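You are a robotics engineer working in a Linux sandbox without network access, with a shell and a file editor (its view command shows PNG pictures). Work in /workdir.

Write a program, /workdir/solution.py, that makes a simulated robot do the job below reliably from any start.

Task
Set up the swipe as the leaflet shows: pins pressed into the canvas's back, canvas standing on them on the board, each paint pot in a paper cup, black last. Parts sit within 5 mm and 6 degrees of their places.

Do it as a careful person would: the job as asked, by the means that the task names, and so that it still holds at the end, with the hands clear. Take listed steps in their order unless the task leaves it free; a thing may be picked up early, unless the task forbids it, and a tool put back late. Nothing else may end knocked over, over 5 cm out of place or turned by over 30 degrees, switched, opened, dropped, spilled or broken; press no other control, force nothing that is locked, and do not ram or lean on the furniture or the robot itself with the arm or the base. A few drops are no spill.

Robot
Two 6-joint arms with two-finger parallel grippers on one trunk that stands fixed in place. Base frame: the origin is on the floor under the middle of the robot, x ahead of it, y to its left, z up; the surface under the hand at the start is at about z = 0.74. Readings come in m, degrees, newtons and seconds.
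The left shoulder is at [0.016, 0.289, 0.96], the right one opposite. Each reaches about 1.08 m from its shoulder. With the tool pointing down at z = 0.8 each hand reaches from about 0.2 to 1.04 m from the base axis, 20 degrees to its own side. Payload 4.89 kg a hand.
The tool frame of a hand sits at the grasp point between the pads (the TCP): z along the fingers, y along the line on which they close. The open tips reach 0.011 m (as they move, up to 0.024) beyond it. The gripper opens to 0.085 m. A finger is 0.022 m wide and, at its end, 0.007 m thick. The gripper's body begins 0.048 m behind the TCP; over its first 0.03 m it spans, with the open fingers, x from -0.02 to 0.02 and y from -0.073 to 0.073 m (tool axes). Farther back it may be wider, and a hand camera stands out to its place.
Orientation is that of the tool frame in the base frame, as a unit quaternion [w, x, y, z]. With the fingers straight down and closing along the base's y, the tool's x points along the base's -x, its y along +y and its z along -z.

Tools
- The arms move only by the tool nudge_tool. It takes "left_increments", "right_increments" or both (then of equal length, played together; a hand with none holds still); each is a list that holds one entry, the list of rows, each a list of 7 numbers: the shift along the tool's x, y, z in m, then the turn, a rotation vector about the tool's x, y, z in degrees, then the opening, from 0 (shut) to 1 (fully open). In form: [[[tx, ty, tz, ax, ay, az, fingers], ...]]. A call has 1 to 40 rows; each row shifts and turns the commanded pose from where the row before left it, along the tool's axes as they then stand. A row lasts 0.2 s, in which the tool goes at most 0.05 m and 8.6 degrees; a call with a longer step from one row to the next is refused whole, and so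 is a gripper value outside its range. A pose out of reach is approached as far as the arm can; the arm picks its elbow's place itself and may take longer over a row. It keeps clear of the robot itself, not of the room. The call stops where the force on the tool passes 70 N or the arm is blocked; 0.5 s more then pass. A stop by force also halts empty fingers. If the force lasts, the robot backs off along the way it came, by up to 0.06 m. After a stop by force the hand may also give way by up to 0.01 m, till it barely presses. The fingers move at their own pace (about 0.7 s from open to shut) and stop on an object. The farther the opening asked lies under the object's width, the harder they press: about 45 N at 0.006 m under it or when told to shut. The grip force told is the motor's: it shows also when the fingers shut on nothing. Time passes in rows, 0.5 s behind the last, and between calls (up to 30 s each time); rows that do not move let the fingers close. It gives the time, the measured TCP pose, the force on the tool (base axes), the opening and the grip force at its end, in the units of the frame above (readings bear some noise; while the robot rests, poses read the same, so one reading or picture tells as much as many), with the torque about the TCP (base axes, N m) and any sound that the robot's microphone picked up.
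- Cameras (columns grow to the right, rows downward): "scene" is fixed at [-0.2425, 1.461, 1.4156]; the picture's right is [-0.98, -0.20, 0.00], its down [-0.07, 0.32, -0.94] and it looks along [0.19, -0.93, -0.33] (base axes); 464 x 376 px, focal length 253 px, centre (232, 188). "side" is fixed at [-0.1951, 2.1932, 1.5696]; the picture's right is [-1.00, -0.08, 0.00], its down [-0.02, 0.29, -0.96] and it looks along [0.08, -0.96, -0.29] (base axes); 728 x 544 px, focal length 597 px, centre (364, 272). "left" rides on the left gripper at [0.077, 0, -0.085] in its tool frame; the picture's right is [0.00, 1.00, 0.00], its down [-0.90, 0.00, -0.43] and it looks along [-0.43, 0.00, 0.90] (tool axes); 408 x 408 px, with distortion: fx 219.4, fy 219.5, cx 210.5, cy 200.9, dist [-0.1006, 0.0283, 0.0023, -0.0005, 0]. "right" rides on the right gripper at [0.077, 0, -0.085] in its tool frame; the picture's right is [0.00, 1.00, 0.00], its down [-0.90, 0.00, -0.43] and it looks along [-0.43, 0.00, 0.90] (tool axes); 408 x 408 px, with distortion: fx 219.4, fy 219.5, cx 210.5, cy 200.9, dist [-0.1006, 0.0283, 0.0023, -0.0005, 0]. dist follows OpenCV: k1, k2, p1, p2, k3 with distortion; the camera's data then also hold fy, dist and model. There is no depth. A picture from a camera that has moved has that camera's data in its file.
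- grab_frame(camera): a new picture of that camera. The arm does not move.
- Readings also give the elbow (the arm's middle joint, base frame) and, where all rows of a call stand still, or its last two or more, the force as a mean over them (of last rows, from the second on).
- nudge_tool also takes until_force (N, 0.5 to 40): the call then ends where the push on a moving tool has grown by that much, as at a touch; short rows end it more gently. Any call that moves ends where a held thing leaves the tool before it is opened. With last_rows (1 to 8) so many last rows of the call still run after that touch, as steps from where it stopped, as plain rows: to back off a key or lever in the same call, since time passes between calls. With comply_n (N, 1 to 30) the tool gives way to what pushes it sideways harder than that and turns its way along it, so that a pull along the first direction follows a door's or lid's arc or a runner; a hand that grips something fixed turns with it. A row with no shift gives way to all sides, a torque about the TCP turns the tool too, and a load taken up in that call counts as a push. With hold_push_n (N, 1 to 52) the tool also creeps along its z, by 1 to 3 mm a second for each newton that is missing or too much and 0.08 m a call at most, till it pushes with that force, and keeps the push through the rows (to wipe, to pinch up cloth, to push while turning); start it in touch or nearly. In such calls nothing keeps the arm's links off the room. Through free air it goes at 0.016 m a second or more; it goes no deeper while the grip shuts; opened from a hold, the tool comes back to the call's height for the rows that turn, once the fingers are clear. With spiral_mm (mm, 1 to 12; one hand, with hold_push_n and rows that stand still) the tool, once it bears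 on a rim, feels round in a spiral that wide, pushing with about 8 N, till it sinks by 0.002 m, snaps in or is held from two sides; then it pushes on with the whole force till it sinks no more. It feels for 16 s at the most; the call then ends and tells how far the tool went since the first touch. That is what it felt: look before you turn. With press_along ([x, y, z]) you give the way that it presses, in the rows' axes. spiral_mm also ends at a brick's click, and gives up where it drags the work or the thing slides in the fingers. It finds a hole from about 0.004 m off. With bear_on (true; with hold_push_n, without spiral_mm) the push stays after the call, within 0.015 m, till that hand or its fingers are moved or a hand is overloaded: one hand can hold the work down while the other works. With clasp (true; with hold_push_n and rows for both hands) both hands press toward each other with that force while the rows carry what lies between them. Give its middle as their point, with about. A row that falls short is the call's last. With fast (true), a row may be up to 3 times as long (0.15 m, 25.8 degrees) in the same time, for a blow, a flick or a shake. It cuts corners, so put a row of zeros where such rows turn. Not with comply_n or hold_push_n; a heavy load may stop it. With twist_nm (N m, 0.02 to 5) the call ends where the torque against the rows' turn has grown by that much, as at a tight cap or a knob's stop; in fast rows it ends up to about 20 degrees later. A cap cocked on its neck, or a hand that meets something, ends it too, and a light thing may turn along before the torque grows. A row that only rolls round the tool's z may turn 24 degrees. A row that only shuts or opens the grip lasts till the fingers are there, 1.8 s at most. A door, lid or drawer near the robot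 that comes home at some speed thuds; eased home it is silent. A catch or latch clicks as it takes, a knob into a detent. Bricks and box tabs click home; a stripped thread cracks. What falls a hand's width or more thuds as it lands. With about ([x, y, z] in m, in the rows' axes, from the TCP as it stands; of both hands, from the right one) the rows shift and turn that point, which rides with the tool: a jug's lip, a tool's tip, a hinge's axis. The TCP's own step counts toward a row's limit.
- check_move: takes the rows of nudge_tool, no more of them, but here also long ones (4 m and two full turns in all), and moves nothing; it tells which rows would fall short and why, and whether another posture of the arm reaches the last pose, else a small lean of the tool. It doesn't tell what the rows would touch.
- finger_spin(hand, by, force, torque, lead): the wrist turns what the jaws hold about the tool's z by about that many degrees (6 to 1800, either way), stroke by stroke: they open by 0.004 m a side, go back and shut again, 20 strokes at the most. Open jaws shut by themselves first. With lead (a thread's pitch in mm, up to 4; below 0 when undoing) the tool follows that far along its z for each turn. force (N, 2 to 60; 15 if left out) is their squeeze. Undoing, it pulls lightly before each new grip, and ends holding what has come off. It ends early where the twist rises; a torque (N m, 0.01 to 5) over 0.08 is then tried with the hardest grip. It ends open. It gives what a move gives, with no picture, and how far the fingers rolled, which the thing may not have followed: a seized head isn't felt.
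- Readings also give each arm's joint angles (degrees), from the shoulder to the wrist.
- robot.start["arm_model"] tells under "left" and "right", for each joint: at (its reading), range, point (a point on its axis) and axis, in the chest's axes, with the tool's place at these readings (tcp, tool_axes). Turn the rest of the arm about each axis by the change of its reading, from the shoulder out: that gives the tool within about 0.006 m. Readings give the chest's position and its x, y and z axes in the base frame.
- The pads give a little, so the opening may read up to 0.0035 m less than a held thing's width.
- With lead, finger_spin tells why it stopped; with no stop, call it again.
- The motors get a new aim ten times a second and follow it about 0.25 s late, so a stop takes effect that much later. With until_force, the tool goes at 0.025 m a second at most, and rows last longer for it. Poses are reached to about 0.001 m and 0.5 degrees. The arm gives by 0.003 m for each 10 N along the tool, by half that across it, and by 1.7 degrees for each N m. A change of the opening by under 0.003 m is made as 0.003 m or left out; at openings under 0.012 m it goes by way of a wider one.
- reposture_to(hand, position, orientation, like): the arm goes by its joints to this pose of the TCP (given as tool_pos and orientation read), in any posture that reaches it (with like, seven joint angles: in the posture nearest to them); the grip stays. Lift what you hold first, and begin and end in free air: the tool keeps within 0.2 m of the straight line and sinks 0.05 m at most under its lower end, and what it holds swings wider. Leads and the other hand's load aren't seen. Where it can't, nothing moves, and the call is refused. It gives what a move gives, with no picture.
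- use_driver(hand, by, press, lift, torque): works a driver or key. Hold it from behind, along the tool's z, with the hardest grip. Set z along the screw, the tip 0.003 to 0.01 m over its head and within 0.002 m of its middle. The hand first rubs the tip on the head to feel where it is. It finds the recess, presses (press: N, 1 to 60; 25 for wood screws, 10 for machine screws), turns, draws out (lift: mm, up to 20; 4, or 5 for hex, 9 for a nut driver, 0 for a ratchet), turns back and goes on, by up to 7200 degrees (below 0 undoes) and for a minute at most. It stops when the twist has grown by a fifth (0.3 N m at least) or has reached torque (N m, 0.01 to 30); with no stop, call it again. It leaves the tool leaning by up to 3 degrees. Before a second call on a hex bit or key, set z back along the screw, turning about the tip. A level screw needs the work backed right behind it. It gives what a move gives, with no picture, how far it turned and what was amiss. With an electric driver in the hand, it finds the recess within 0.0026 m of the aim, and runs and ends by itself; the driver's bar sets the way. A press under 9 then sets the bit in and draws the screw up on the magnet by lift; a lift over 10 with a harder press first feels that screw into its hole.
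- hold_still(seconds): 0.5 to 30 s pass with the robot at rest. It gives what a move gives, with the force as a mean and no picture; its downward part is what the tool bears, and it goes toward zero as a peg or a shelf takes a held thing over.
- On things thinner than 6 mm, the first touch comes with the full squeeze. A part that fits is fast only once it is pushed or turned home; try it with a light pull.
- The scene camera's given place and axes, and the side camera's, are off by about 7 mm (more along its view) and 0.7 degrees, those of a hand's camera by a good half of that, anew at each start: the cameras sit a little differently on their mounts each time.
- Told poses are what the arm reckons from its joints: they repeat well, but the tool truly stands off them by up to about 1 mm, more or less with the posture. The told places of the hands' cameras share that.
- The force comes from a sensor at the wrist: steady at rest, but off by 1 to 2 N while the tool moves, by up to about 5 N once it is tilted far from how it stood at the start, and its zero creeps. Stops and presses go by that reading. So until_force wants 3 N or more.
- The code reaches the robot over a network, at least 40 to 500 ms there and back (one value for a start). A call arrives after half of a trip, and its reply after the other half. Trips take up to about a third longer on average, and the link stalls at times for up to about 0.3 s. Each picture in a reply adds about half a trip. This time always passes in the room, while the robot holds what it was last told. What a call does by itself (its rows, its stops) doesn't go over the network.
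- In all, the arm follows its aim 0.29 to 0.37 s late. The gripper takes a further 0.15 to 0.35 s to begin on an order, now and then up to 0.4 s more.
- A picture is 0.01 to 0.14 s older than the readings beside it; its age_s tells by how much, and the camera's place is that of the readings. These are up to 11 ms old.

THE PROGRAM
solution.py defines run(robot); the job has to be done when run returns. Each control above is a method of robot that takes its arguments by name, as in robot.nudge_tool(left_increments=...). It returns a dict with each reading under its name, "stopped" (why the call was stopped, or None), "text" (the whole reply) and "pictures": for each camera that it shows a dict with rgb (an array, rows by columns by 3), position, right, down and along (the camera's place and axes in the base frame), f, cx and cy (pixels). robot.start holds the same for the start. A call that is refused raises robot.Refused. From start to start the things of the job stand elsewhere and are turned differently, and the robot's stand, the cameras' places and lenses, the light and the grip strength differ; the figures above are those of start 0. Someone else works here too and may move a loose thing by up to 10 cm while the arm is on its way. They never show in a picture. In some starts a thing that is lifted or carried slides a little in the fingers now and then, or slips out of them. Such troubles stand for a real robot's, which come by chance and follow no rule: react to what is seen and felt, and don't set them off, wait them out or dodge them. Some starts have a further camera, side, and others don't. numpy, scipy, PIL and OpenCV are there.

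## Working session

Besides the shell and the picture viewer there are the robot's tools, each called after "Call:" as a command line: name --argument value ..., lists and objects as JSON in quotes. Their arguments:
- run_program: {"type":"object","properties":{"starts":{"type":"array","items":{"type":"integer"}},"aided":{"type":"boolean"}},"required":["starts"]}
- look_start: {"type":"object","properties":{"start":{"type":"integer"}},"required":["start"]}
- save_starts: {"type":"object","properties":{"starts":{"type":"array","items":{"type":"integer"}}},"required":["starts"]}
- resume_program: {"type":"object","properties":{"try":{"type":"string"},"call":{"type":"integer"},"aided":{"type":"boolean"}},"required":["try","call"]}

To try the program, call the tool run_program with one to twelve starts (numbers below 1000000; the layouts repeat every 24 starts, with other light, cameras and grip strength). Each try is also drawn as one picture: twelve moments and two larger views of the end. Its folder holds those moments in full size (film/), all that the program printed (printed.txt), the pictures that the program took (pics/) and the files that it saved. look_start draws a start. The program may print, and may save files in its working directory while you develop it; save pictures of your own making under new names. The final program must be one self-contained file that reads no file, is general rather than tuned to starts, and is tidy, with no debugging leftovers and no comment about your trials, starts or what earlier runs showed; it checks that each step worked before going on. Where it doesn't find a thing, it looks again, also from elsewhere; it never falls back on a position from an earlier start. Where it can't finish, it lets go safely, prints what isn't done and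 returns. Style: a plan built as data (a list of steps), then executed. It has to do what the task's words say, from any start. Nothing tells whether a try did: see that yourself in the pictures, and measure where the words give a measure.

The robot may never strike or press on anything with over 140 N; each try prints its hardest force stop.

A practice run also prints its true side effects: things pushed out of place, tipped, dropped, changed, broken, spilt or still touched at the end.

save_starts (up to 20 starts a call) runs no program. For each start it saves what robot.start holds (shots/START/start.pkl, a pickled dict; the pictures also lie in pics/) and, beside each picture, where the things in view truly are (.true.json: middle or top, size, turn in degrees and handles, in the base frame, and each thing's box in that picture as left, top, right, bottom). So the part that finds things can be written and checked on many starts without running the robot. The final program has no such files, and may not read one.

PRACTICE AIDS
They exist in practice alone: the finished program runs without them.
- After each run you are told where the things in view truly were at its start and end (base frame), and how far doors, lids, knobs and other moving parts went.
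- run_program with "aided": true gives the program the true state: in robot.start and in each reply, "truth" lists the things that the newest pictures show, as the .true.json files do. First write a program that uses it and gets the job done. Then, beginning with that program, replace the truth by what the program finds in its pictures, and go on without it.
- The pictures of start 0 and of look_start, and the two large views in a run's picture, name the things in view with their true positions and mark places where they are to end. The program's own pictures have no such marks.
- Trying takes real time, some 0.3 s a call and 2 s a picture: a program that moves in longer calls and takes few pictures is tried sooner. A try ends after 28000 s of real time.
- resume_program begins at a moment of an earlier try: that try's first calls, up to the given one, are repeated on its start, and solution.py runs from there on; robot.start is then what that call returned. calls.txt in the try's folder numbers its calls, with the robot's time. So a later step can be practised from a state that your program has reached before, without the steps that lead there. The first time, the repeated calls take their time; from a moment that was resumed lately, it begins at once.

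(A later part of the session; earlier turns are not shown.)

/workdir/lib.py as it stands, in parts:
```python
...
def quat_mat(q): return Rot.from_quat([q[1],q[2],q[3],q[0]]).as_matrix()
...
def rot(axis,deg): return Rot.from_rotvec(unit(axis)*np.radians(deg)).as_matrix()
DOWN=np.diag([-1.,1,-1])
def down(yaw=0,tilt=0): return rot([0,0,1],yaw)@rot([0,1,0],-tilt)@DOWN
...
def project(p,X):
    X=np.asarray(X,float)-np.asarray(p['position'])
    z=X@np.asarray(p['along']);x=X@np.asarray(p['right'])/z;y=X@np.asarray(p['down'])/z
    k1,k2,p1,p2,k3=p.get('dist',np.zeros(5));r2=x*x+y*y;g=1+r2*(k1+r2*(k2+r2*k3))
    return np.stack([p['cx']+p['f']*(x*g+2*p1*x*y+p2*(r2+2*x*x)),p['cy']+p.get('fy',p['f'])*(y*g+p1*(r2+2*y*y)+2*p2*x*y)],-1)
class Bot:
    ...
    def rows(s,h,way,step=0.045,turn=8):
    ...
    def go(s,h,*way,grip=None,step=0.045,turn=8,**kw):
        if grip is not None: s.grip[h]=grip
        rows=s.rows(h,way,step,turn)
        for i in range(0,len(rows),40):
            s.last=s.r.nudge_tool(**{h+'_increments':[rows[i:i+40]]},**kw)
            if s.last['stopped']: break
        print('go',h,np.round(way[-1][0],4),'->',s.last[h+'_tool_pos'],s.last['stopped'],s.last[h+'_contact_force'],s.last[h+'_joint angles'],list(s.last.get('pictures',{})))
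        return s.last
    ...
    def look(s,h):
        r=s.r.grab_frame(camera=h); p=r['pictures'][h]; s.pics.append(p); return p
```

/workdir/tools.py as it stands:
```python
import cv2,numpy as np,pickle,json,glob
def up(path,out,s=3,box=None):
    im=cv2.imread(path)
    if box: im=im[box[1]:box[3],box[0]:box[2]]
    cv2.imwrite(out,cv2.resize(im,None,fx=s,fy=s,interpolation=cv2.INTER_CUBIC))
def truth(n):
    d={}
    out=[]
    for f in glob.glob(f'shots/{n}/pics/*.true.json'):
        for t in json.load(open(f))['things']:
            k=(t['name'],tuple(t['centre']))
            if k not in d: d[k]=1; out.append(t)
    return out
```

View /workdir/pics/a.png

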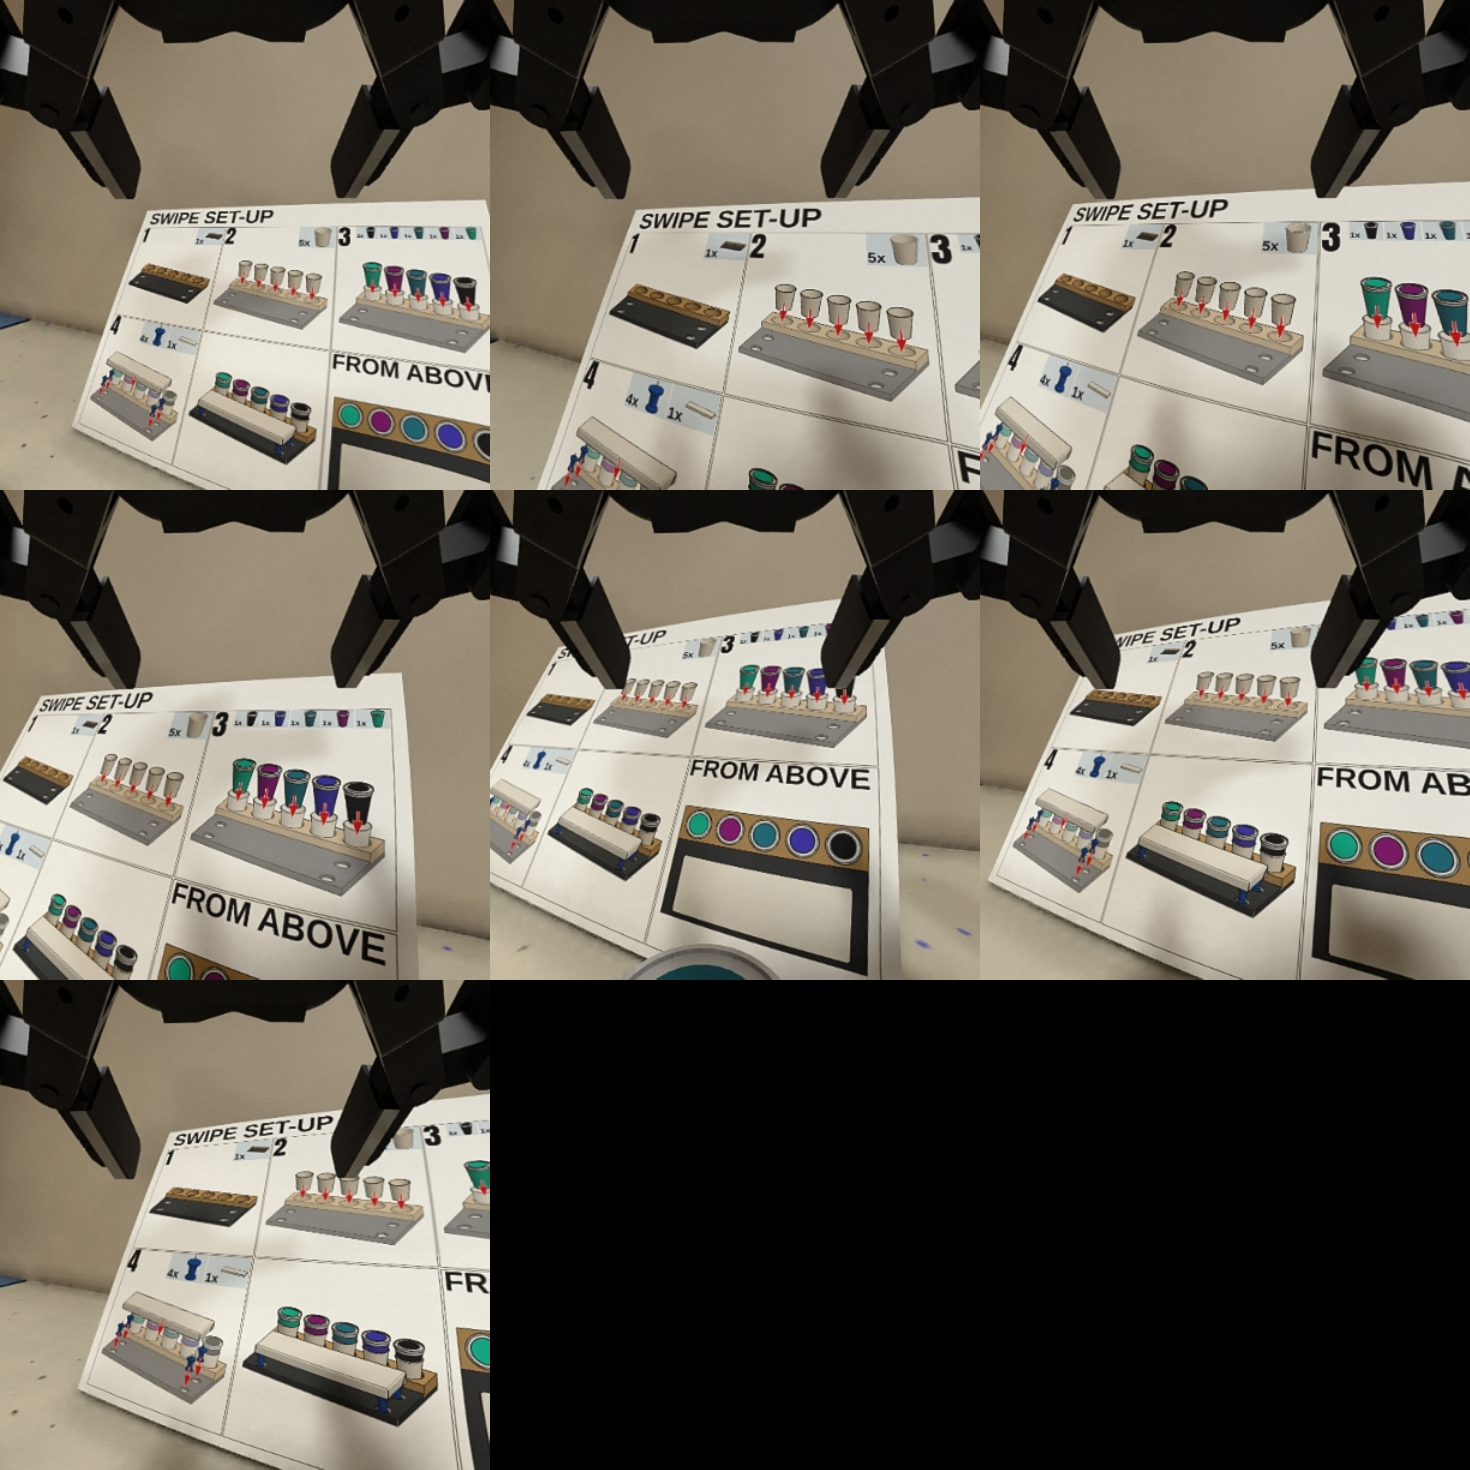

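```bash
cd /workdir; cat >> lib.py <<'E'

BASE=np.array([0.06,0.42,0.96]); MIR=np.diag([1.,-1,1])
L2,L3,D4,D5,D6=0.425,0.392,0.134,0.1,0.242
def fk(h,q):
    q1,q2,_,q3,q4,q5,q6=q
    A=rot([0,0,1],-q1); B=rot([0,1,0],q2+q3-q4); C=rot([1,0,0],q5-90)
    s=np.sin(np.radians([q2,q2+q3]));c=np.cos(np.radians([q2,q2+q3]))
    p=BASE+A@(np.array([L2*s[0]+L3*s[1],-D4,L2*c[0]+L3*c[1]])+B@(np.array([D5,0,0])+C@[0,0,-D6]))
    R=A@B@C@rot([0,0,1],q6)@DOWN
    return (p,R) if h=='left' else (MIR@p,MIR@R@MIR)
def ik(h,p,R):
    p=np.asarray(p,float)
    if h=='right': p,R=MIR@p,MIR@R@MIR
    w=p-D6*R[:,2]-BASE; r=np.hypot(w[0],w[1])
    if r<0.2: return None
    az=np.arctan2(w[1],w[0])+np.arcsin(D4/r)
    M=rot([0,0,1],-np.degrees(az))@R@DOWN
    al=np.arcsin(np.clip(-M[1,2],-1,1)); ph=np.arctan2(M[0,2],M[2,2]); q6=np.arctan2(M[1,0],M[1,1])
    u=np.sqrt(r*r-D4*D4)-D5*np.cos(ph); z=w[2]+D5*np.sin(ph)
    c=(u*u+z*z-L2*L2-L3*L3)/(2*L2*L3)
    if abs(c)>1: return None
    q3=np.arccos(c); q2=np.arctan2(u,z)-np.arctan2(L3*np.sin(q3),L2+L3*c)
    return np.degrees([-az,q2,0,q3,q2+q3-ph,al+np.pi/2,q6])
def aim(target,dist,yaw,tilt):
    "tool pose whose camera has target on a ray parallel to tool z"
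    R=down(yaw,tilt); return np.asarray(target)-R[:,2]*dist-R@[0.077,0,-0.085],R
E
python3 -c "
from lib import *
import pickle
for n in range(0,24,5):
    s=pickle.load(open(f'shots/{n}/start.pkl','rb'))
    for h in ('left','right'):
        q=s['arm_model'][h]['at'];p,R=fk(h,q)
        print(np.round(p-s[h+'_tool_pos'],4),np.round(ik(h,s[h+'_tool_pos'],quat_mat(s[h+'_orientation']))-q,2))
print(fk('right',[-5.5, 63.0, 0.0, 57.1, 177.8, 68.2, -13.3]),ik('right',[1.0382, -0.2899, 0.921],down(20,60)))
"
cat > main.py <<'E'
def run(robot):
    b=Bot(robot)
    b.go('right',([0.6,-0.5,1.05],down(0)))
    pin=np.array([0.663,0.333,0.752])
    print([t for t in robot.start['truth'] if 'pin' in t['name']])
    b.go('left',([0.66,0.33,0.9],down(0)))
    for yaw in (-21,69):
        b.go('left',(pin+[0,0,0.028]+down(yaw)@[-0.06,0,0],down(yaw))); b.look('left')
        b.go('left',(pin+[0,0,0.1],down(yaw)))
    b.go('left',([0.66,0.33,0.9],down(0)))
    b.go('left',([0.72,0.125,0.80],down(0))); b.look('left')
    b.go('left',([0.8,0.125,0.80],down(0))); b.look('left')
    b.go('left',([0.78,0.25,0.80],down(0))); b.look('left')
    b.go('left',([0.76,0.0,0.80],down(0))); b.look('left')
    b.go('left',([0.86,0.0,0.82],down(0))); b.look('left')
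    b.go('left',([0.86,0.0,0.92],down(0)))
    b.go('left',([0.6,0.4,0.95],down(0)))
    b.go('right',([0.68,-0.6,0.85],down(0))); b.look('right')
    b.go('right',([0.83,-0.62,0.87],down(0))); b.look('right')
    b.go('right',([0.6,-0.6,0.95],down(0)))
    b.go('right',([0.55,-0.6,0.88],down(0,60)))
    b.go('right',([0.6,-0.6,0.83],down(0,70))); b.look('right')
    b.go('right',([0.52,-0.6,0.80],down(0,70))); b.look('right')
    b.go('right',([0.52,-0.6,0.95],down(0,70)))
    b.go('right',([0.75,-0.62,0.86],down(0,70))); b.look('right')
    for i in range(3):
        b.last=robot.nudge_tool(right_increments=[[[0,0,0,0,0,0,1]]]); print(b.last['right_tool_pos'],b.last['right_orientation'])
    for i in range(4):
        b.last=robot.nudge_tool(right_increments=[[[0,0,-0.0005,0,0,0,1]]]); print(b.last['right_tool_pos'],b.last['right_orientation'])
E
cat lib.py main.py > solution.py
```

```text
[-0.     -0.0002  0.0001] [-0.03 -0.02  0.    0.06  0.06 -0.03 -0.01]
[ 0.0003  0.     -0.    ] [ 0.01 -0.04  0.    0.06  0.04  0.04  0.06]
[-0.      0.0002 -0.0002] [ 0.02  0.02  0.   -0.05 -0.04  0.    0.02]
[-0.     -0.     -0.0001] [-0.    0.01  0.   -0.02 -0.03 -0.01 -0.  ]
[0.     0.0001 0.0002] [ 0.01  0.03  0.   -0.04 -0.06 -0.01  0.05]
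[ 0.0002  0.0001 -0.    ] [ 0.   -0.03  0.    0.03  0.    0.01  0.  ]
[-0.0002  0.0001  0.0001] [-0.01  0.04  0.   -0.05 -0.04 -0.01  0.05]
[-0.  0. -0.] [-0.   -0.    0.   -0.   -0.    0.   -0.02]
[ 0.0001 -0.0001 -0.0001] [-0.01 -0.02  0.    0.01 -0.01  0.01 -0.01]
[ 0.0001 -0.0001  0.0001] [ 0.03  0.    0.    0.   -0.01  0.04  0.02]
(array([ 1.03820928, -0.2892844 ,  0.9208144 ]), array([[-0.46621794, -0.33983455,  0.81679454],
       [-0.16969415,  0.94048429,  0.29443708],
       [-0.86824232, -0.00133341, -0.49613858]])) [ -5.57187067  62.90972685   0.          57.05107859 177.3396808
  68.04898547 -13.45553425]
```

Call:
run_program --starts '[0]' --aided true

```text
start 0: the program ran to its end; ended at 56 s after 41 calls; force stops 0; side effects: none; picture: runs/005_start0/film.png
truly, at the start (base frame, m): narrow canvas middle [0.791, 0.125, 0.751], turned 2.0 degrees; small paper cup middle [0.671, -0.373, 0.768], turned 30.0 degrees; green paint pot middle [0.867, -0.389, 0.778], turned 8.0 degrees; small paper cup middle [0.668, -0.463, 0.768], turned -8.0 degrees; magenta paint pot middle [1.085, -0.479, 0.778], turned 164.0 degrees; small paper cup middle [0.65, -0.586, 0.768], turned -18.0 degrees; teal paint pot middle [0.987, -0.301, 0.778], turned 106.0 degrees; small paper cup middle [0.774, -0.378, 0.768], turned 24.0 degrees; violet paint pot middle [0.794, -0.622, 0.778], turned -32.0 degrees; small paper cup middle [0.806, -0.474, 0.768], turned -16.0 degrees; black paint pot middle [0.914, -0.474, 0.778], turned -4.0 degrees; blue push pin middle [0.769, 0.328, 0.752], turned 136.0 degrees; blue push pin middle [0.663, 0.333, 0.752], turned 69.0 degrees; blue push pin middle [0.951, 0.306, 0.752], turned 69.0 degrees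; blue push pin middle [0.979, 0.052, 0.752], turned -167.0 degrees; pouring board middle [0.796, -0.14, 0.757], turned -90.0 degrees
truly, at the end (base frame, m): narrow canvas middle [0.791, 0.125, 0.751], turned 2.0 degrees; small paper cup middle [0.671, -0.373, 0.768], turned 30.0 degrees; green paint pot middle [0.867, -0.389, 0.778], turned 8.0 degrees; small paper cup middle [0.668, -0.463, 0.768], turned -8.0 degrees; magenta paint pot middle [1.085, -0.479, 0.778], turned 164.0 degrees; small paper cup middle [0.65, -0.586, 0.768], turned -18.0 degrees; teal paint pot middle [0.987, -0.301, 0.778], turned 106.0 degrees; small paper cup middle [0.774, -0.378, 0.768], turned 24.0 degrees; violet paint pot middle [0.794, -0.622, 0.778], turned -32.0 degrees; small paper cup middle [0.806, -0.474, 0.768], turned -16.0 degrees; black paint pot middle [0.914, -0.474, 0.778], turned -4.0 degrees; blue push pin middle [0.769, 0.328, 0.752], turned 136.0 degrees; blue push pin middle [0.663, 0.333, 0.752], turned 69.0 degrees; blue push pin middle [0.951, 0.306, 0.752], turned 69.0 degrees; blue push pin middle [0.979, 0.052, 0.752], turned -167.0 degrees; pin block middle [0.797, 0.25, 0.75], turned -90.0 degrees
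go left [0.663 0.333 0.852] -> [0.6624, 0.3326, 0.8513] None [0.3, 0.5, -1.5] [-4.3, 26.5, 0.0, 102.7, 129.4, 90.5, 64.5] []
go left [0.66 0.33 0.9 ] -> [0.6599, 0.3301, 0.9] None [0.0, 0.4, -0.8] [-4.4, 22.4, 0.0, 100.1, 122.2, 89.6, -4.6] []
go left [0.72  0.125 0.8  ] -> [0.7216, 0.1254, 0.7999] None [-0.1, 0.5, -1.4] [13.4, 43.4, 0.0, 81.9, 125.3, 90.3, 13.3] []
go left [0.8   0.125 0.8  ] -> [0.8001, 0.1258, 0.8004] None [-0.8, -0.3, 0.0] [12.0, 52.1, 0.0, 65.1, 117.4, 89.9, 12.4] []
go left [0.78 0.25 0.8 ] -> [0.7804, 0.2493, 0.8] None [-0.2, 0.4, -1.0] [2.9, 45.2, 0.0, 78.4, 123.6, 90.0, 2.9] []
go left [0.76 0.   0.8 ] -> [0.7602, 0.0012, 0.7996] None [0.4, -0.2, -1.0] [21.4, 55.0, 0.0, 59.5, 114.4, 90.0, 21.4] []
go left [0.86 0.   0.82] -> [0.8594, -0.0001, 0.8204] None [0.5, -0.5, -1.0] [19.2, 71.5, 0.0, 23.2, 94.6, 90.0, 19.1] []
go left [0.86 0.   0.92] -> [0.8589, -0.0001, 0.9189] None [-0.4, -0.1, -1.2] [19.2, 74.6, 0.0, 2.4, 77.3, 90.0, 19.1] []
go left [0.6  0.4  0.95] -> [0.5993, 0.3982, 0.9517] None [0.0, -0.3, -1.2] [-12.1, 10.3, 0.0, 107.8, 118.3, 89.8, -11.7] []
go right [ 0.68 -0.6   0.85] -> [0.6804, -0.6003, 0.8501] None [0.3, -0.1, 0.6] [-28.2, 30.8, 0.0, 95.6, 126.2, 89.9, -28.3] []
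go right [ 0.83 -0.62  0.87] -> [0.8298, -0.6199, 0.8706] None [0.3, 0.1, 0.3] [-24.2, 47.8, 0.0, 62.1, 110.1, 90.3, -24.2] []
go right [ 0.6  -0.6   0.95] -> [0.5997, -0.5999, 0.9491] None [0.3, -0.3, 0.1] [-32.2, 14.1, 0.0, 103.6, 118.1, 89.6, -32.2] []
go right [ 0.55 -0.6   0.88] -> [0.5491, -0.5988, 0.8816] None [0.5, 0.1, 1.5] [-56.2, 30.0, 0.0, 147.2, 220.4, 44.4, -37.2] []
go right [ 0.6  -0.6   0.83] -> [0.6008, -0.6004, 0.8292] None [-0.5, -0.2, 1.5] [-51.7, 53.3, 0.0, 134.9, 247.7, 42.4, -23.1] []
go right [ 0.52 -0.6   0.8 ] -> [0.5474, -0.6005, 0.8105] None [-0.1, 0.1, 1.2] [-59.8, 59.0, 0.0, 141.3, 254.8, 35.7, -30.3] []
go right [ 0.52 -0.6   0.95] -> [0.5201, -0.5992, 0.9497] None [-0.4, -0.1, 0.9] [-64.7, 24.5, 0.0, 152.5, 226.8, 31.7, -35.7] []
go right [ 0.75 -0.62  0.86] -> [0.7492, -0.6203, 0.8598] None [-0.6, 0.0, 1.3] [-39.0, 50.9, 0.0, 112.3, 228.0, 53.6, -15.7] []
[0.7502, -0.6202, 0.8596] [0.573, -0.001, 0.82, 0.0]
[0.7502, -0.6202, 0.8596] [0.573, -0.001, 0.82, 0.0]
[0.7502, -0.6202, 0.8596] [0.573, -0.001, 0.82, 0.0]
[0.749, -0.6203, 0.8598] [0.573, -0.001, 0.82, 0.0]
[0.749, -0.6203, 0.8598] [0.573, -0.001, 0.82, 0.0]
[0.7479, -0.6206, 0.8597] [0.573, -0.001, 0.82, 0.0]
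[0.748, -0.6206, 0.8597] [0.573, -0.001, 0.82, 0.0]
```

```bash
cd /workdir; cat >> tools.py <<'E'
def sheet(fs,out='pics/a.png',cols=3,s=1.2,box=None,flip=False):
    ims=[]
    for f in fs:
        im=cv2.imread(f) if isinstance(f,str) else f
        if box: im=im[box[1]:box[3],box[0]:box[2]]
        if flip: im=im[::-1,::-1]
        im=cv2.resize(im,None,fx=s,fy=s,interpolation=cv2.INTER_CUBIC)
        if isinstance(f,str): cv2.putText(im,f.split('/')[-1][:-4],(3,14),0,0.5,(0,0,255),1)
        ims.append(im)
    while len(ims)%cols: ims.append(ims[0]*0)
    cv2.imwrite(out,np.vstack([np.hstack(ims[i:i+cols]) for i in range(0,len(ims),cols)]))
def load(f):
    p=json.load(open(f[:-4]+'.json'))
    for k in ('position','right','down','along','dist'):
        if k in p: p[k]=np.array(p[k],float)
    p['rgb']=cv2.imread(f)[...,::-1].copy()
    return p
def pics(run,cam='*'):
    d=glob.glob(f'runs/{run:03d}_*')[0]
    return [f for f in sorted(glob.glob(f'{d}/pics/*_{cam}.png')) if '/000_' not in f]
E
python3 -c "
from tools import *
sheet(pics(5),cols=4,s=1)
"; head -c 1500 runs/005_start0/printed.txt
```

```text
go right [ 0.6  -0.5   1.05] -> [0.6003, -0.4997, 1.0503] None [0.4, 0.1, 0.0] [-22.7, 6.4, 0.0, 96.9, 103.4, 89.8, -22.7] []
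[{'name': 'blue push pin', 'centre': [0.769, 0.328, 0.752], 'size': [0.026, 0.026, 0.044], 'yaw': 136.0, 'tilt': 95, 'foot_top_z': [0.734, 0.769]}, {'name': 'blue push pin', 'centre': [0.663, 0.333, 0.752], 'size': [0.026, 0.026, 0.044], 'yaw': 69.0, 'tilt': 95, 'foot_top_z': [0.734, 0.769]}, {'name': 'blue push pin', 'centre': [0.951, 0.306, 0.752], 'size': [0.026, 0.026, 0.044], 'yaw': 69.0, 'tilt': 95, 'foot_top_z': [0.734, 0.769]}, {'name': 'blue push pin', 'centre': [0.979, 0.052, 0.752], 'size': [0.026, 0.026, 0.044], 'yaw': -167.0, 'tilt': 95, 'foot_top_z': [0.734, 0.769]}]
go left [0.66 0.33 0.9 ] -> [0.6602, 0.3304, 0.9002] None [-0.3, -0.4, -0.6] [-4.4, 22.4, 0.0, 100.2, 122.4, 89.8, -4.4] []
go left [0.719  0.3115 0.78  ] -> [0.7193, 0.3117, 0.7804] None [0.4, -0.1, -0.3] [-2.1, 39.1, 0.0, 94.0, 133.3, 90.4, -23.0] []
go left [0.663 0.333 0.852] -> [0.6631, 0.3331, 0.8522] None [0.5, -0.2, -0.8] [-4.6, 26.4, 0.0, 102.6, 129.1, 89.7, -25.6] []
go left [0.6845 0.389  0.78  ] -> [0.6844, 0.3891, 0.78] None [0.5, 0.2, -0.3] [-9.6, 34.9, 0.0, 101.9, 136.6, 89.8, 59.3] []
go left [0.663 0.333 0.852] -> [0.6624, 0.3326, 0.8513] None [0.3, 0.5, -1.5] [-4.3, 26.5, 0.0, 102.7, 129.4, 90.5, 64.5] []
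go left [0.66 0.33 0.9 ] -> [0.6599, 0.3301, 0.9] None [0.0, 0.4, -0.8] [-4.4, 22.4, 0.0, 100.1, 122.2, 89.6, -4.6] []
go left [0.72  0.125 0.8  ] -> [0.72
```

View /workdir/pics/a.png

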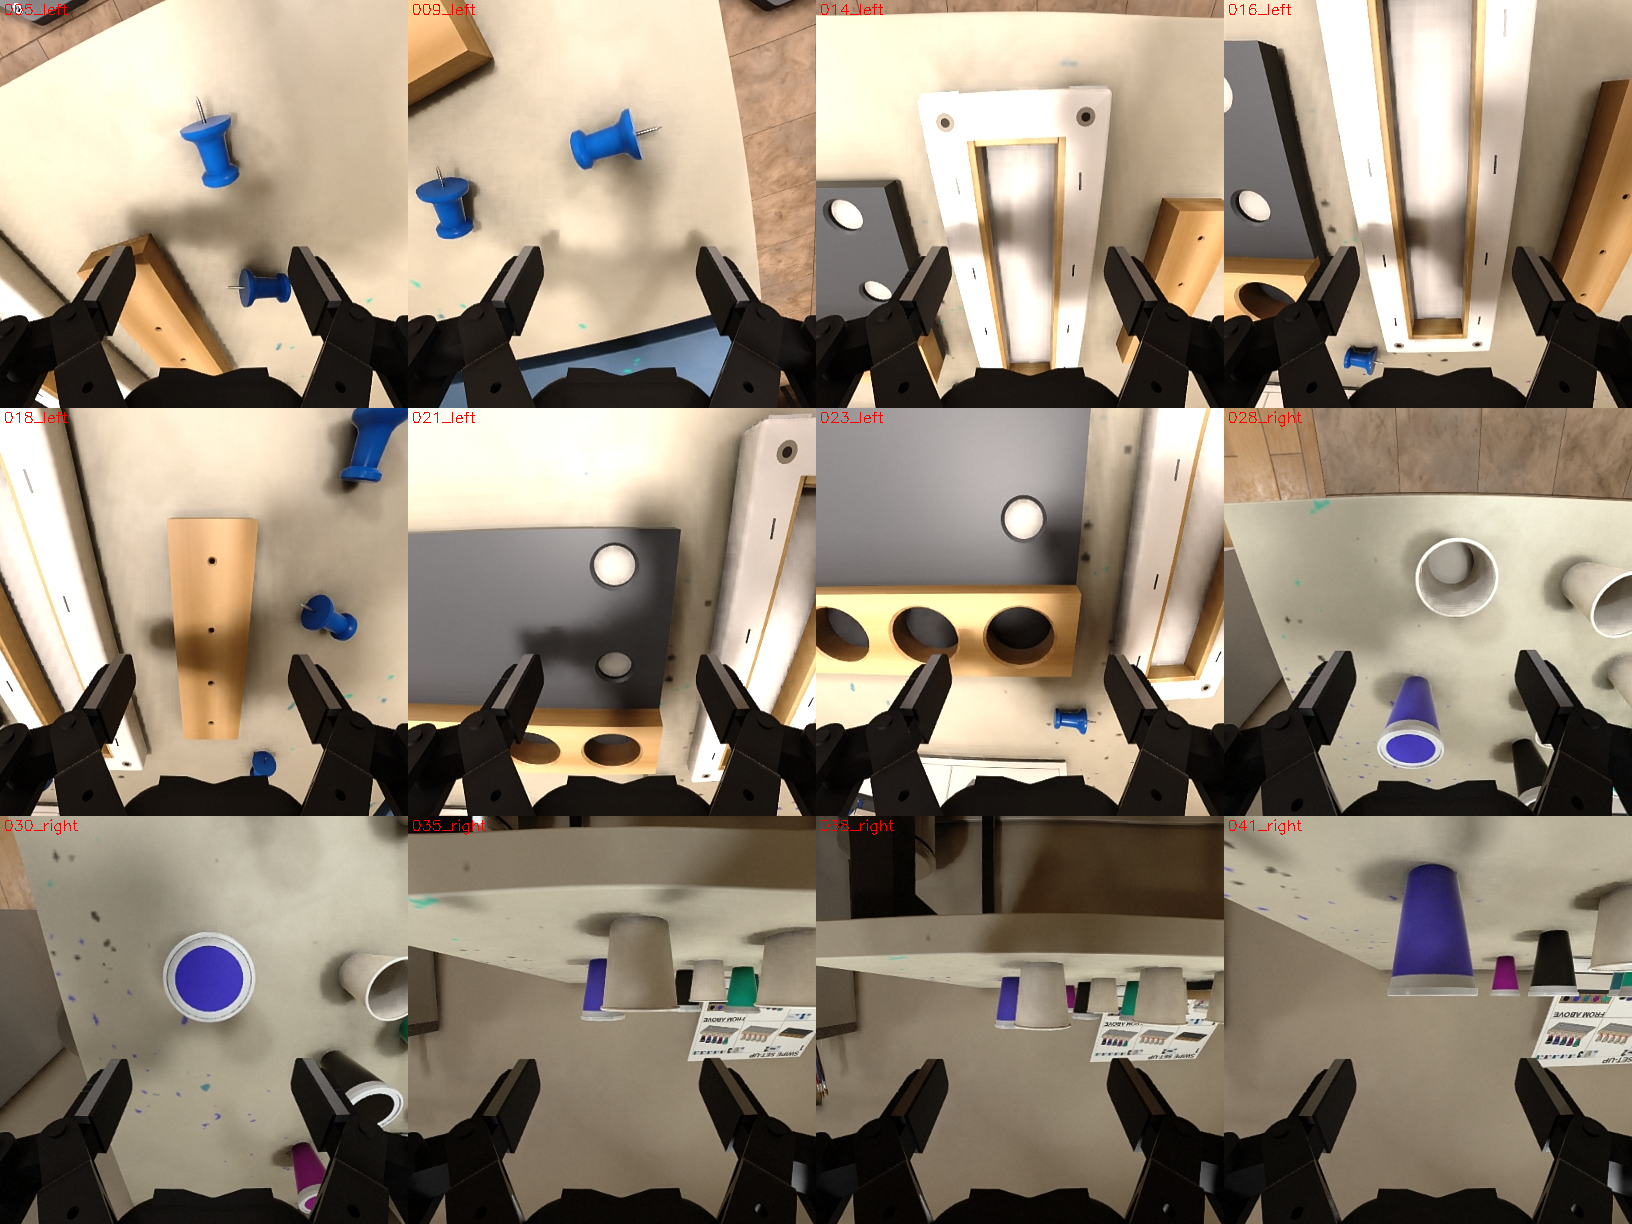

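```bash
cd /workdir; cat >> tools.py <<'E'
from lib import *
def ortho(p,c,half,res,z=None,ex=(1,0,0),ey=(0,1,0),grid=0.01):
    c=np.array(c,float); n=int(half/res)
    a=np.arange(-n,n+1)*res
    X=c+a[:,None,None]*np.array(ex)+a[None,:,None]*np.array(ey)
    uv=project(p,X).astype(np.float32)
    im=cv2.remap(p['rgb'][...,::-1].copy(),uv[...,0],uv[...,1],cv2.INTER_CUBIC)
    if grid:
        ov=im.copy()
        for k in range(-int(half/grid),int(half/grid)+1):
            i=int(round(n+k*grid/res)); col=(0,0,255) if k==0 else (0,160,0)
            cv2.line(ov,(i,0),(i,2*n),col,1);cv2.line(ov,(0,i),(2*n,i),col,1)
        im=cv2.addWeighted(im,0.6,ov,0.4,0)
    return im
E
python3 -c "
from tools import *
P=[load(f) for f in pics(5)]
a=rot([0,0,1],69-90)
ims=[ortho(P[1],[0.663,0.333,0.752],0.03,0.000125,ex=a[:,1],ey=-a[:,0],grid=0.005),
ortho(P[2],[0.791-0.1375,0.155,0.762],0.03,0.000125,grid=0.005),
ortho(P[5],[0.72,-0.003,0.748],0.06,0.00025),
ortho(P[6],[0.85,-0.02,0.774],0.06,0.00025),
ortho(P[9],[0.65,-0.586,0.78],0.06,0.00025,ex=(0,0,-1),ey=(0,1,0)),
ortho(P[11],[0.794,-0.622,0.78],0.06,0.00025,ex=(0,0,-1),ey=(0,1,0)),
]
sheet([i[:479,:479] for i in ims],cols=3,s=1)
"
```

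```text
(no output)
```

View /workdir/pics/a.png

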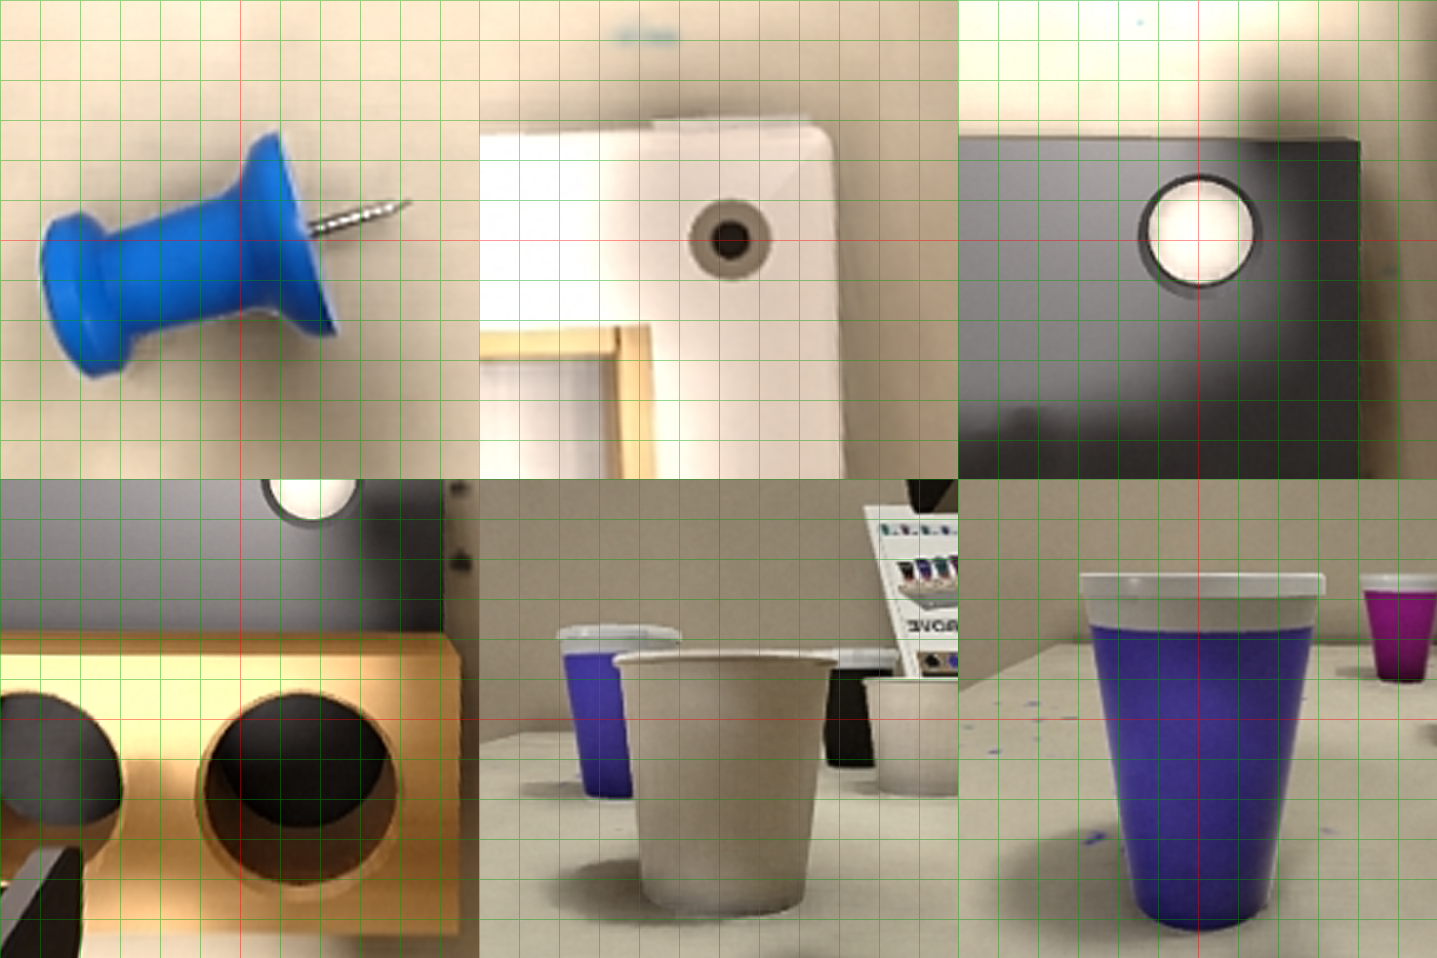

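```bash
cd /workdir; cat >> lib.py <<'E'

class Bot2:
    def __init__(s,robot):
        s.r=robot; s.last=robot.start; s.grip={h:min(1,robot.start[h+'_finger_gap']/0.085) for h in('left','right')}
        s.cmd={h:s.pose(h) for h in s.grip}
    def pose(s,h): return np.array(s.last[h+'_tool_pos']),quat_mat(s.last[h+'_orientation'])
    def say(s,h,tag):
        p,R=s.pose(h);c,C=s.cmd[h];L=s.last
        print(f"{L['time_s']:.1f} {tag} {h} {L[h+'_tool_pos']} err {np.round((p-c)*1000,1)} {np.round(np.degrees(Rot.from_matrix(R@C.T).as_rotvec()),1)} F {L[h+'_contact_force']} T {L[h+'_wrist_torque']} gap {L[h+'_finger_gap']} {L[h+'_gripper_force']} {L['stopped'] or ''}",
          [l for l in L['text'].split('\n') if not l.startswith(('left','right','chest','time_s','truth'))] or '')
    def play(s,h,poses,step=0.045,turn=8,still=0,tag='go',**kw):
        p,R=s.cmd[h]; rows=[]
        for q,Q in poses:
            q=np.asarray(q,float); Q=R if Q is None else Q
            rv=Rot.from_matrix(R.T@Q).as_rotvec()
            n=int(max(1,np.ceil(np.linalg.norm(q-p)/step),np.ceil(np.degrees(np.linalg.norm(rv))/turn)))
            d=(q-p)/n; dR=Rot.from_rotvec(rv/n).as_matrix()
            for i in range(n):
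                rows.append([*map(float,R.T@d),*map(float,np.degrees(rv/n)),s.grip[h]]); R=R@dR
            p=q
        rows+=[[0,0,0,0,0,0,s.grip[h]]]*still
        s.cmd[h]=(p,R)
        for i in range(0,len(rows),40):
            s.last=s.r.nudge_tool(**{h+'_increments':[rows[i:i+40]]},**kw)
            if s.last['stopped']: break
        s.say(h,tag)
        if s.last['stopped'] or np.linalg.norm(s.pose(h)[0]-p)>0.004: s.cmd[h]=s.pose(h)
        return s.last
    def go(s,h,p,R=None,**kw): return s.play(h,[(p,R)],**kw)
    def by(s,h,d,**kw): return s.play(h,[(s.cmd[h][0]+d,None)],**kw)
    def swing(s,h,p,R,**kw):
        a=ik(h,*s.cmd[h]); b=ik(h,p,R); print('swing',np.round(b))
        n=int(np.abs(a-b).max()/6)+1
        return s.play(h,[fk(h,a+(b-a)*t) for t in np.linspace(0,1,n+1)[1:]],**kw)
    def fingers(s,h,gap):
        s.grip[h]=float(np.clip(gap/0.085,0,1)); s.play(h,[],still=1,tag='fingers')
    def look(s,h):
        r=s.r.grab_frame(camera=h); s.seen=r; return r['pictures'][h]
    def truth(s,name,cam='side'):
        r=s.r.grab_frame(camera=cam)
        for t in r.get('truth',[]):
            if name in t['name']: print('   ',t['name'],t['centre'],t['yaw'],t['tilt'])
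UP=np.array([0,0,1.])
def heading(deg): return np.array([np.cos(np.radians(deg)),np.sin(np.radians(deg)),0])
E
cat > main.py <<'E'
def run(robot):
    b=Bot2(robot); h='left'
    b.go('right',[0.6,-0.1,0.95],down(0))
    az=174.5; a=heading(az)*np.cos(np.radians(5))+UP*np.sin(np.radians(5))
    H=np.array([0.663,0.333,0.752])-0.019*a
    R=down(az+180,-55)
    Ht=np.array([-0.0052,0,0.0167])
    p=H-R@Ht
    b.grip[h]=0.045/0.085
    b.swing(h,p+UP*0.08,R); b.play(h,[],still=1)
    b.go(h,p+UP*0.02,R,still=2); b.look(h)
    b.go(h,p,R,until_force=5,still=2); b.look(h)
    b.fingers(h,0.012); b.look(h); b.truth('pin')
    b.by(h,UP*0.08,still=2); b.look(h); b.truth('pin')
    at=R.T@a
    tip=Ht+at*0.041
    hole=np.array([0.791,0.125,0.762])+rot(UP,2)@[-0.1385,0.0375,0]
    R=down(0,40); p=hole-R@tip
    b.swing(h,p+UP*0.05,R,still=2); b.look(h)
    b.go(h,p+UP*0.003,R,still=2); b.look(h); b.truth('pin')
    b.go('right',[0.653,0.03,0.84],down(70,30),still=2); b.look('right')
    for i in range(10):
        b.by(h,-UP*0.002,still=3)
        if i%3==2: b.look(h)
        if abs(b.last['left_contact_force'][2])>35: break
    b.look('right'); b.truth('pin')
    b.fingers(h,0.045); b.by(h,UP*0.03,still=2); b.look(h); b.look('right'); b.truth('pin')
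E
cat lib.py main.py > solution.py; python3 -c "
from lib import *
print(ik('right',[0.653,0.03,0.84],down(70,30)))"
```

```text
[ 19.39799487  38.17467477   0.          97.18790523 155.48774882
  67.27069178 -46.51660134]
```

Call:
run_program --starts '[0]' --aided true

```text
start 0: the program ran to its end; ended at 50 s after 40 calls; force stops 0; side effects: pour block was pushed out of place; picture: runs/006_start0/film.png
truly, at the start (base frame, m): narrow canvas middle [0.791, 0.125, 0.751], turned 2.0 degrees; small paper cup middle [0.671, -0.373, 0.768], turned 30.0 degrees; green paint pot middle [0.867, -0.389, 0.778], turned 8.0 degrees; small paper cup middle [0.668, -0.463, 0.768], turned -8.0 degrees; magenta paint pot middle [1.085, -0.479, 0.778], turned 164.0 degrees; small paper cup middle [0.65, -0.586, 0.768], turned -18.0 degrees; teal paint pot middle [0.987, -0.301, 0.778], turned 106.0 degrees; small paper cup middle [0.774, -0.378, 0.768], turned 24.0 degrees; violet paint pot middle [0.794, -0.622, 0.778], turned -32.0 degrees; small paper cup middle [0.806, -0.474, 0.768], turned -16.0 degrees; black paint pot middle [0.914, -0.474, 0.778], turned -4.0 degrees; blue push pin middle [0.769, 0.328, 0.752], turned 136.0 degrees; blue push pin middle [0.663, 0.333, 0.752], turned 69.0 degrees; blue push pin middle [0.951, 0.306, 0.752], turned 69.0 degrees; blue push pin middle [0.979, 0.052, 0.752], turned -167.0 degrees; pouring board middle [0.796, -0.14, 0.757], turned -90.0 degrees
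truly, at the end (base frame, m): narrow canvas middle [0.79, 0.093, 0.751], turned 4.0 degrees; green paint pot middle [0.867, -0.389, 0.778], turned 8.0 degrees; small paper cup middle [0.668, -0.463, 0.768], turned -8.0 degrees; magenta paint pot middle [1.085, -0.479, 0.778], turned 164.0 degrees; small paper cup middle [0.65, -0.586, 0.768], turned -18.0 degrees; teal paint pot middle [0.987, -0.301, 0.778], turned 106.0 degrees; violet paint pot middle [0.794, -0.622, 0.778], turned -32.0 degrees; black paint pot middle [0.914, -0.474, 0.778], turned -4.0 degrees; blue push pin middle [0.769, 0.328, 0.752], turned 136.0 degrees; blue push pin middle [0.676, 0.156, 0.752], turned 52.0 degrees; blue push pin middle [0.951, 0.306, 0.752], turned 69.0 degrees; blue push pin middle [0.979, 0.052, 0.752], turned -167.0 degrees; pin block middle [0.813, 0.173, 0.75], turned -84.0 degrees; pouring board middle [0.795, -0.14, 0.757], turned -90.0 degrees
ap 0.0195 44.6  
    blue push pin [0.769, 0.328, 0.752] 136.0 95
    blue push pin [0.646, 0.159, 0.789] 165.0 18
    blue push pin [0.951, 0.306, 0.752] 69.0 95
    blue push pin [0.979, 0.052, 0.752] -167.0 95
    pin block [0.813, 0.173, 0.75] -84.0 0
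28.0 go right [0.6529, 0.0294, 0.8404] err [-0.1 -0.6  0.4] [ 0.  -0.1 -0. ] F [0.6, -0.2, 0.9] T [-0.03, 0.11, 0.04] gap 0.0853 0.1  
30.0 go left [0.6362, 0.1578, 0.8142] err [-0.4  0.2  0.7] [-0.  -0.1 -0. ] F [0.0, -1.4, -0.2] T [0.13, -0.01, 0.15] gap 0.0195 44.9  
31.6 go left [0.636, 0.1578, 0.8121] err [-0.6  0.2  0.6] [-0.  -0.1 -0. ] F [-0.5, -1.3, -0.1] T [0.12, -0.06, 0.13] gap 0.0195 44.3  
33.3 go left [0.6363, 0.1576, 0.8102] err [-0.3 -0.   0.7] [-0.  -0.1 -0. ] F [-1.3, -1.5, -0.2] T [0.15, -0.13, 0.18] gap 0.0195 44.6  
35.2 go left [0.6363, 0.158, 0.8079] err [-0.3  0.4  0.4] [-0.  -0.1 -0. ] F [-0.9, -1.1, -0.1] T [0.11, -0.08, 0.13] gap 0.0195 45.1  
36.9 go left [0.6361, 0.1578, 0.8061] err [-0.5  0.2  0.6] [-0.  -0.1 -0. ] F [-1.3, -1.6, -0.1] T [0.16, -0.12, 0.17] gap 0.0195 44.7  
38.5 go left [0.6362, 0.158, 0.8042] err [-0.4  0.4  0.7] [-0.  -0.1 -0. ] F [-0.6, -1.4, -0.3] T [0.13, -0.06, 0.15] gap 0.0195 45.2  
40.5 go left [0.6363, 0.1579, 0.802] err [-0.3  0.3  0.5] [-0.  -0.1 -0. ] F [-0.8, -1.6, -0.2] T [0.15, -0.09, 0.18] gap 0.0195 45.0  
42.2 go left [0.636, 0.1578, 0.8] err [-0.6  0.2  0.5] [-0.  -0.1 -0. ] F [-0.9, -1.6, -0.5] T [0.16, -0.13, 0.17] gap 0.0195 44.5  
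43.8 go left [0.6363, 0.1577, 0.7979] err [-0.3  0.1  0.4] [-0.  -0.1 -0. ] F [-1.3, -1.6, 0.4] T [0.16, -0.08, 0.18] gap 0.0195 45.2  
45.8 go left [0.6361, 0.1575, 0.7962] err [-0.5 -0.1  0.7] [-0.  -0.1 -0. ] F [-1.2, -1.8, 0.5] T [0.17, -0.06, 0.18] gap 0.0195 44.4  
    blue push pin [0.769, 0.328, 0.752] 136.0 95
    blue push pin [0.646, 0.159, 0.769] 165.0 18
    blue push pin [0.951, 0.306, 0.752] 69.0 95
    blue push pin [0.979, 0.052, 0.752] -167.0 95
    pin block [0.813, 0.173, 0.75] -84.0 0
47.9 fingers left [0.6361, 0.1575, 0.7962] err [-0.5 -0.1  0.7] [-0.  -0.1 -0. ] F [-1.7, -1.9, 0.9] T [0.18, -0.1, 0.2] gap 0.0451 0.1  
49.4 go left [0.6365, 0.158, 0.8256] err [-0.1  0.4  0.1] [-0.  -0.1 -0. ] F [-1.2, -1.7, -1.1] T [0.15, -0.22, 0.18] gap 0.0451 0.2  
    blue push pin [0.769, 0.328, 0.752] 136.0 95
    blue push pin [0.676, 0.156, 0.752] 52.0 95
    blue push pin [0.951, 0.306, 0.752] 69.0 95
    blue push pin [0.979, 0.052, 0.752] -167.0 95
    pin block [0.813, 0.173, 0.75] -84.0 0
```

```bash
cd /workdir; head -30 runs/006_start0/printed.txt | cut -c1-260
```

```text
2.4 go right [0.5997, -0.0998, 0.9505] err [-0.3  0.2  0.5] [-0.1  0.   0. ] F [-0.3, -0.4, 0.3] T [0.07, -0.04, 0.02] gap 0.0853 0.0  
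swing [-2. 65.  0. 37. 47. 96. -4.]
5.2 go left [0.6926, 0.3302, 0.845] err [0.1 0.  0.8] [ 0.1 -0.   0. ] F [1.0, -0.6, -1.5] T [0.12, 0.22, -0.09] gap 0.0451 0.1  
6.3 go left [0.6924, 0.3297, 0.8449] err [-0.1 -0.5  0.7] [ 0.2 -0.  -0. ] F [0.8, 0.2, -1.9] T [0.06, 0.27, -0.01] gap 0.0451 0.0  
7.9 go left [0.6922, 0.3299, 0.7845] err [-0.3 -0.3  0.3] [ 0.2 -0.   0.1] F [-0.3, 0.1, -2.2] T [0.08, 0.23, -0.02] gap 0.0451 0.0  
10.3 go left [0.6923, 0.3298, 0.7646] err [-0.2 -0.4  0.4] [ 0.2 -0.  -0. ] F [0.5, 0.2, -1.5] T [0.06, 0.21, -0.01] gap 0.0451 0.1  
13.1 fingers left [0.6923, 0.3298, 0.7646] err [-0.2 -0.4  0.4] [ 0.2 -0.  -0. ] F [0.9, 0.1, -1.5] T [0.07, 0.23, -0.02] gap 0.0195 44.6  
    blue push pin [0.769, 0.328, 0.752] 136.0 95
    blue push pin [0.663, 0.333, 0.752] 70.0 94
    blue push pin [0.951, 0.306, 0.752] 69.0 95
    blue push pin [0.979, 0.052, 0.752] -167.0 95
    pin block [0.797, 0.25, 0.75] -90.0 0
15.4 go left [0.6925, 0.3298, 0.8442] err [ 0.  -0.4  0. ] [ 0.2 -0.  -0. ] F [-0.3, 0.5, -1.7] T [0.02, 0.15, 0.0] gap 0.0195 44.7  
    blue push pin [0.769, 0.328, 0.752] 136.0 95
    blue push pin [0.663, 0.333, 0.831] 70.0 94
    blue push pin [0.951, 0.306, 0.752] 69.0 95
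    blue push pin [0.979, 0.052, 0.752] -167.0 95
    pin block [0.797, 0.25, 0.75] -90.0 0
swing [ 16.  30.   0. 121. 190. 100.  13.]
22.1 go left [0.6363, 0.1578, 0.8627] err [-0.3  0.2  0.2] [-0.  -0.2 -0. ] F [-1.4, -1.2, -0.5] T [0.11, -0.16, 0.13] gap 0.0195 44.9  
24.1 go left [0.6361, 0.1577, 0.8162] err [-0.5  0.1  0.7] [-0.  -0.1 -0. ] F [-0.8, -1.5, 0.1] T [0.14, -0.07, 0.16] gap 0.0195 44.6  
    blue push pin [0.769, 0.328, 0.752] 136.0 95
    blue push pin [0.646, 0.159, 0.789] 165.0 18
    blue push pin [0.951, 0.306, 0.752] 69.0 95
    blue push pin [0.979, 0.052, 0.752] -167.0 95
    pin block [0.813, 0.173, 0.75] -84.0 0
28.0 go right [0.6529, 0.0294, 0.8404] err [-0.1 -0.6  0.4] [ 0.  -0.1 -0. ] F [0.6, -0.2, 0.9] T [-0.03, 0.11, 0.04] gap 0.0853 0.1  
30.0 go left [0.6362, 0.1578, 0.8142] err [-0.4  0.2  0.7] [-0.  -0.1 -0. ] F [0.0, -1.4, -0.2] T [0.13, -0.01, 0.15] gap 0.0195 44.9  
31.6 go left [0.636, 0.1578, 0.8121] err [-0.6  0.2  0.6] [-0.  -0.1 -0. ] F [-0.5, -1.3, -0.1] T [0.12, -0.06, 0.13] gap 0.0195 44.3  
33.3 go left [0.6363, 0.1576, 0.8102] err [-0.3 -0.   0.7] [-0.  -0.1 -0. ] F [-1.3, -1.5, -0.2] T [0.15, -0.13, 0.18] gap 0.0195 44.6  
```

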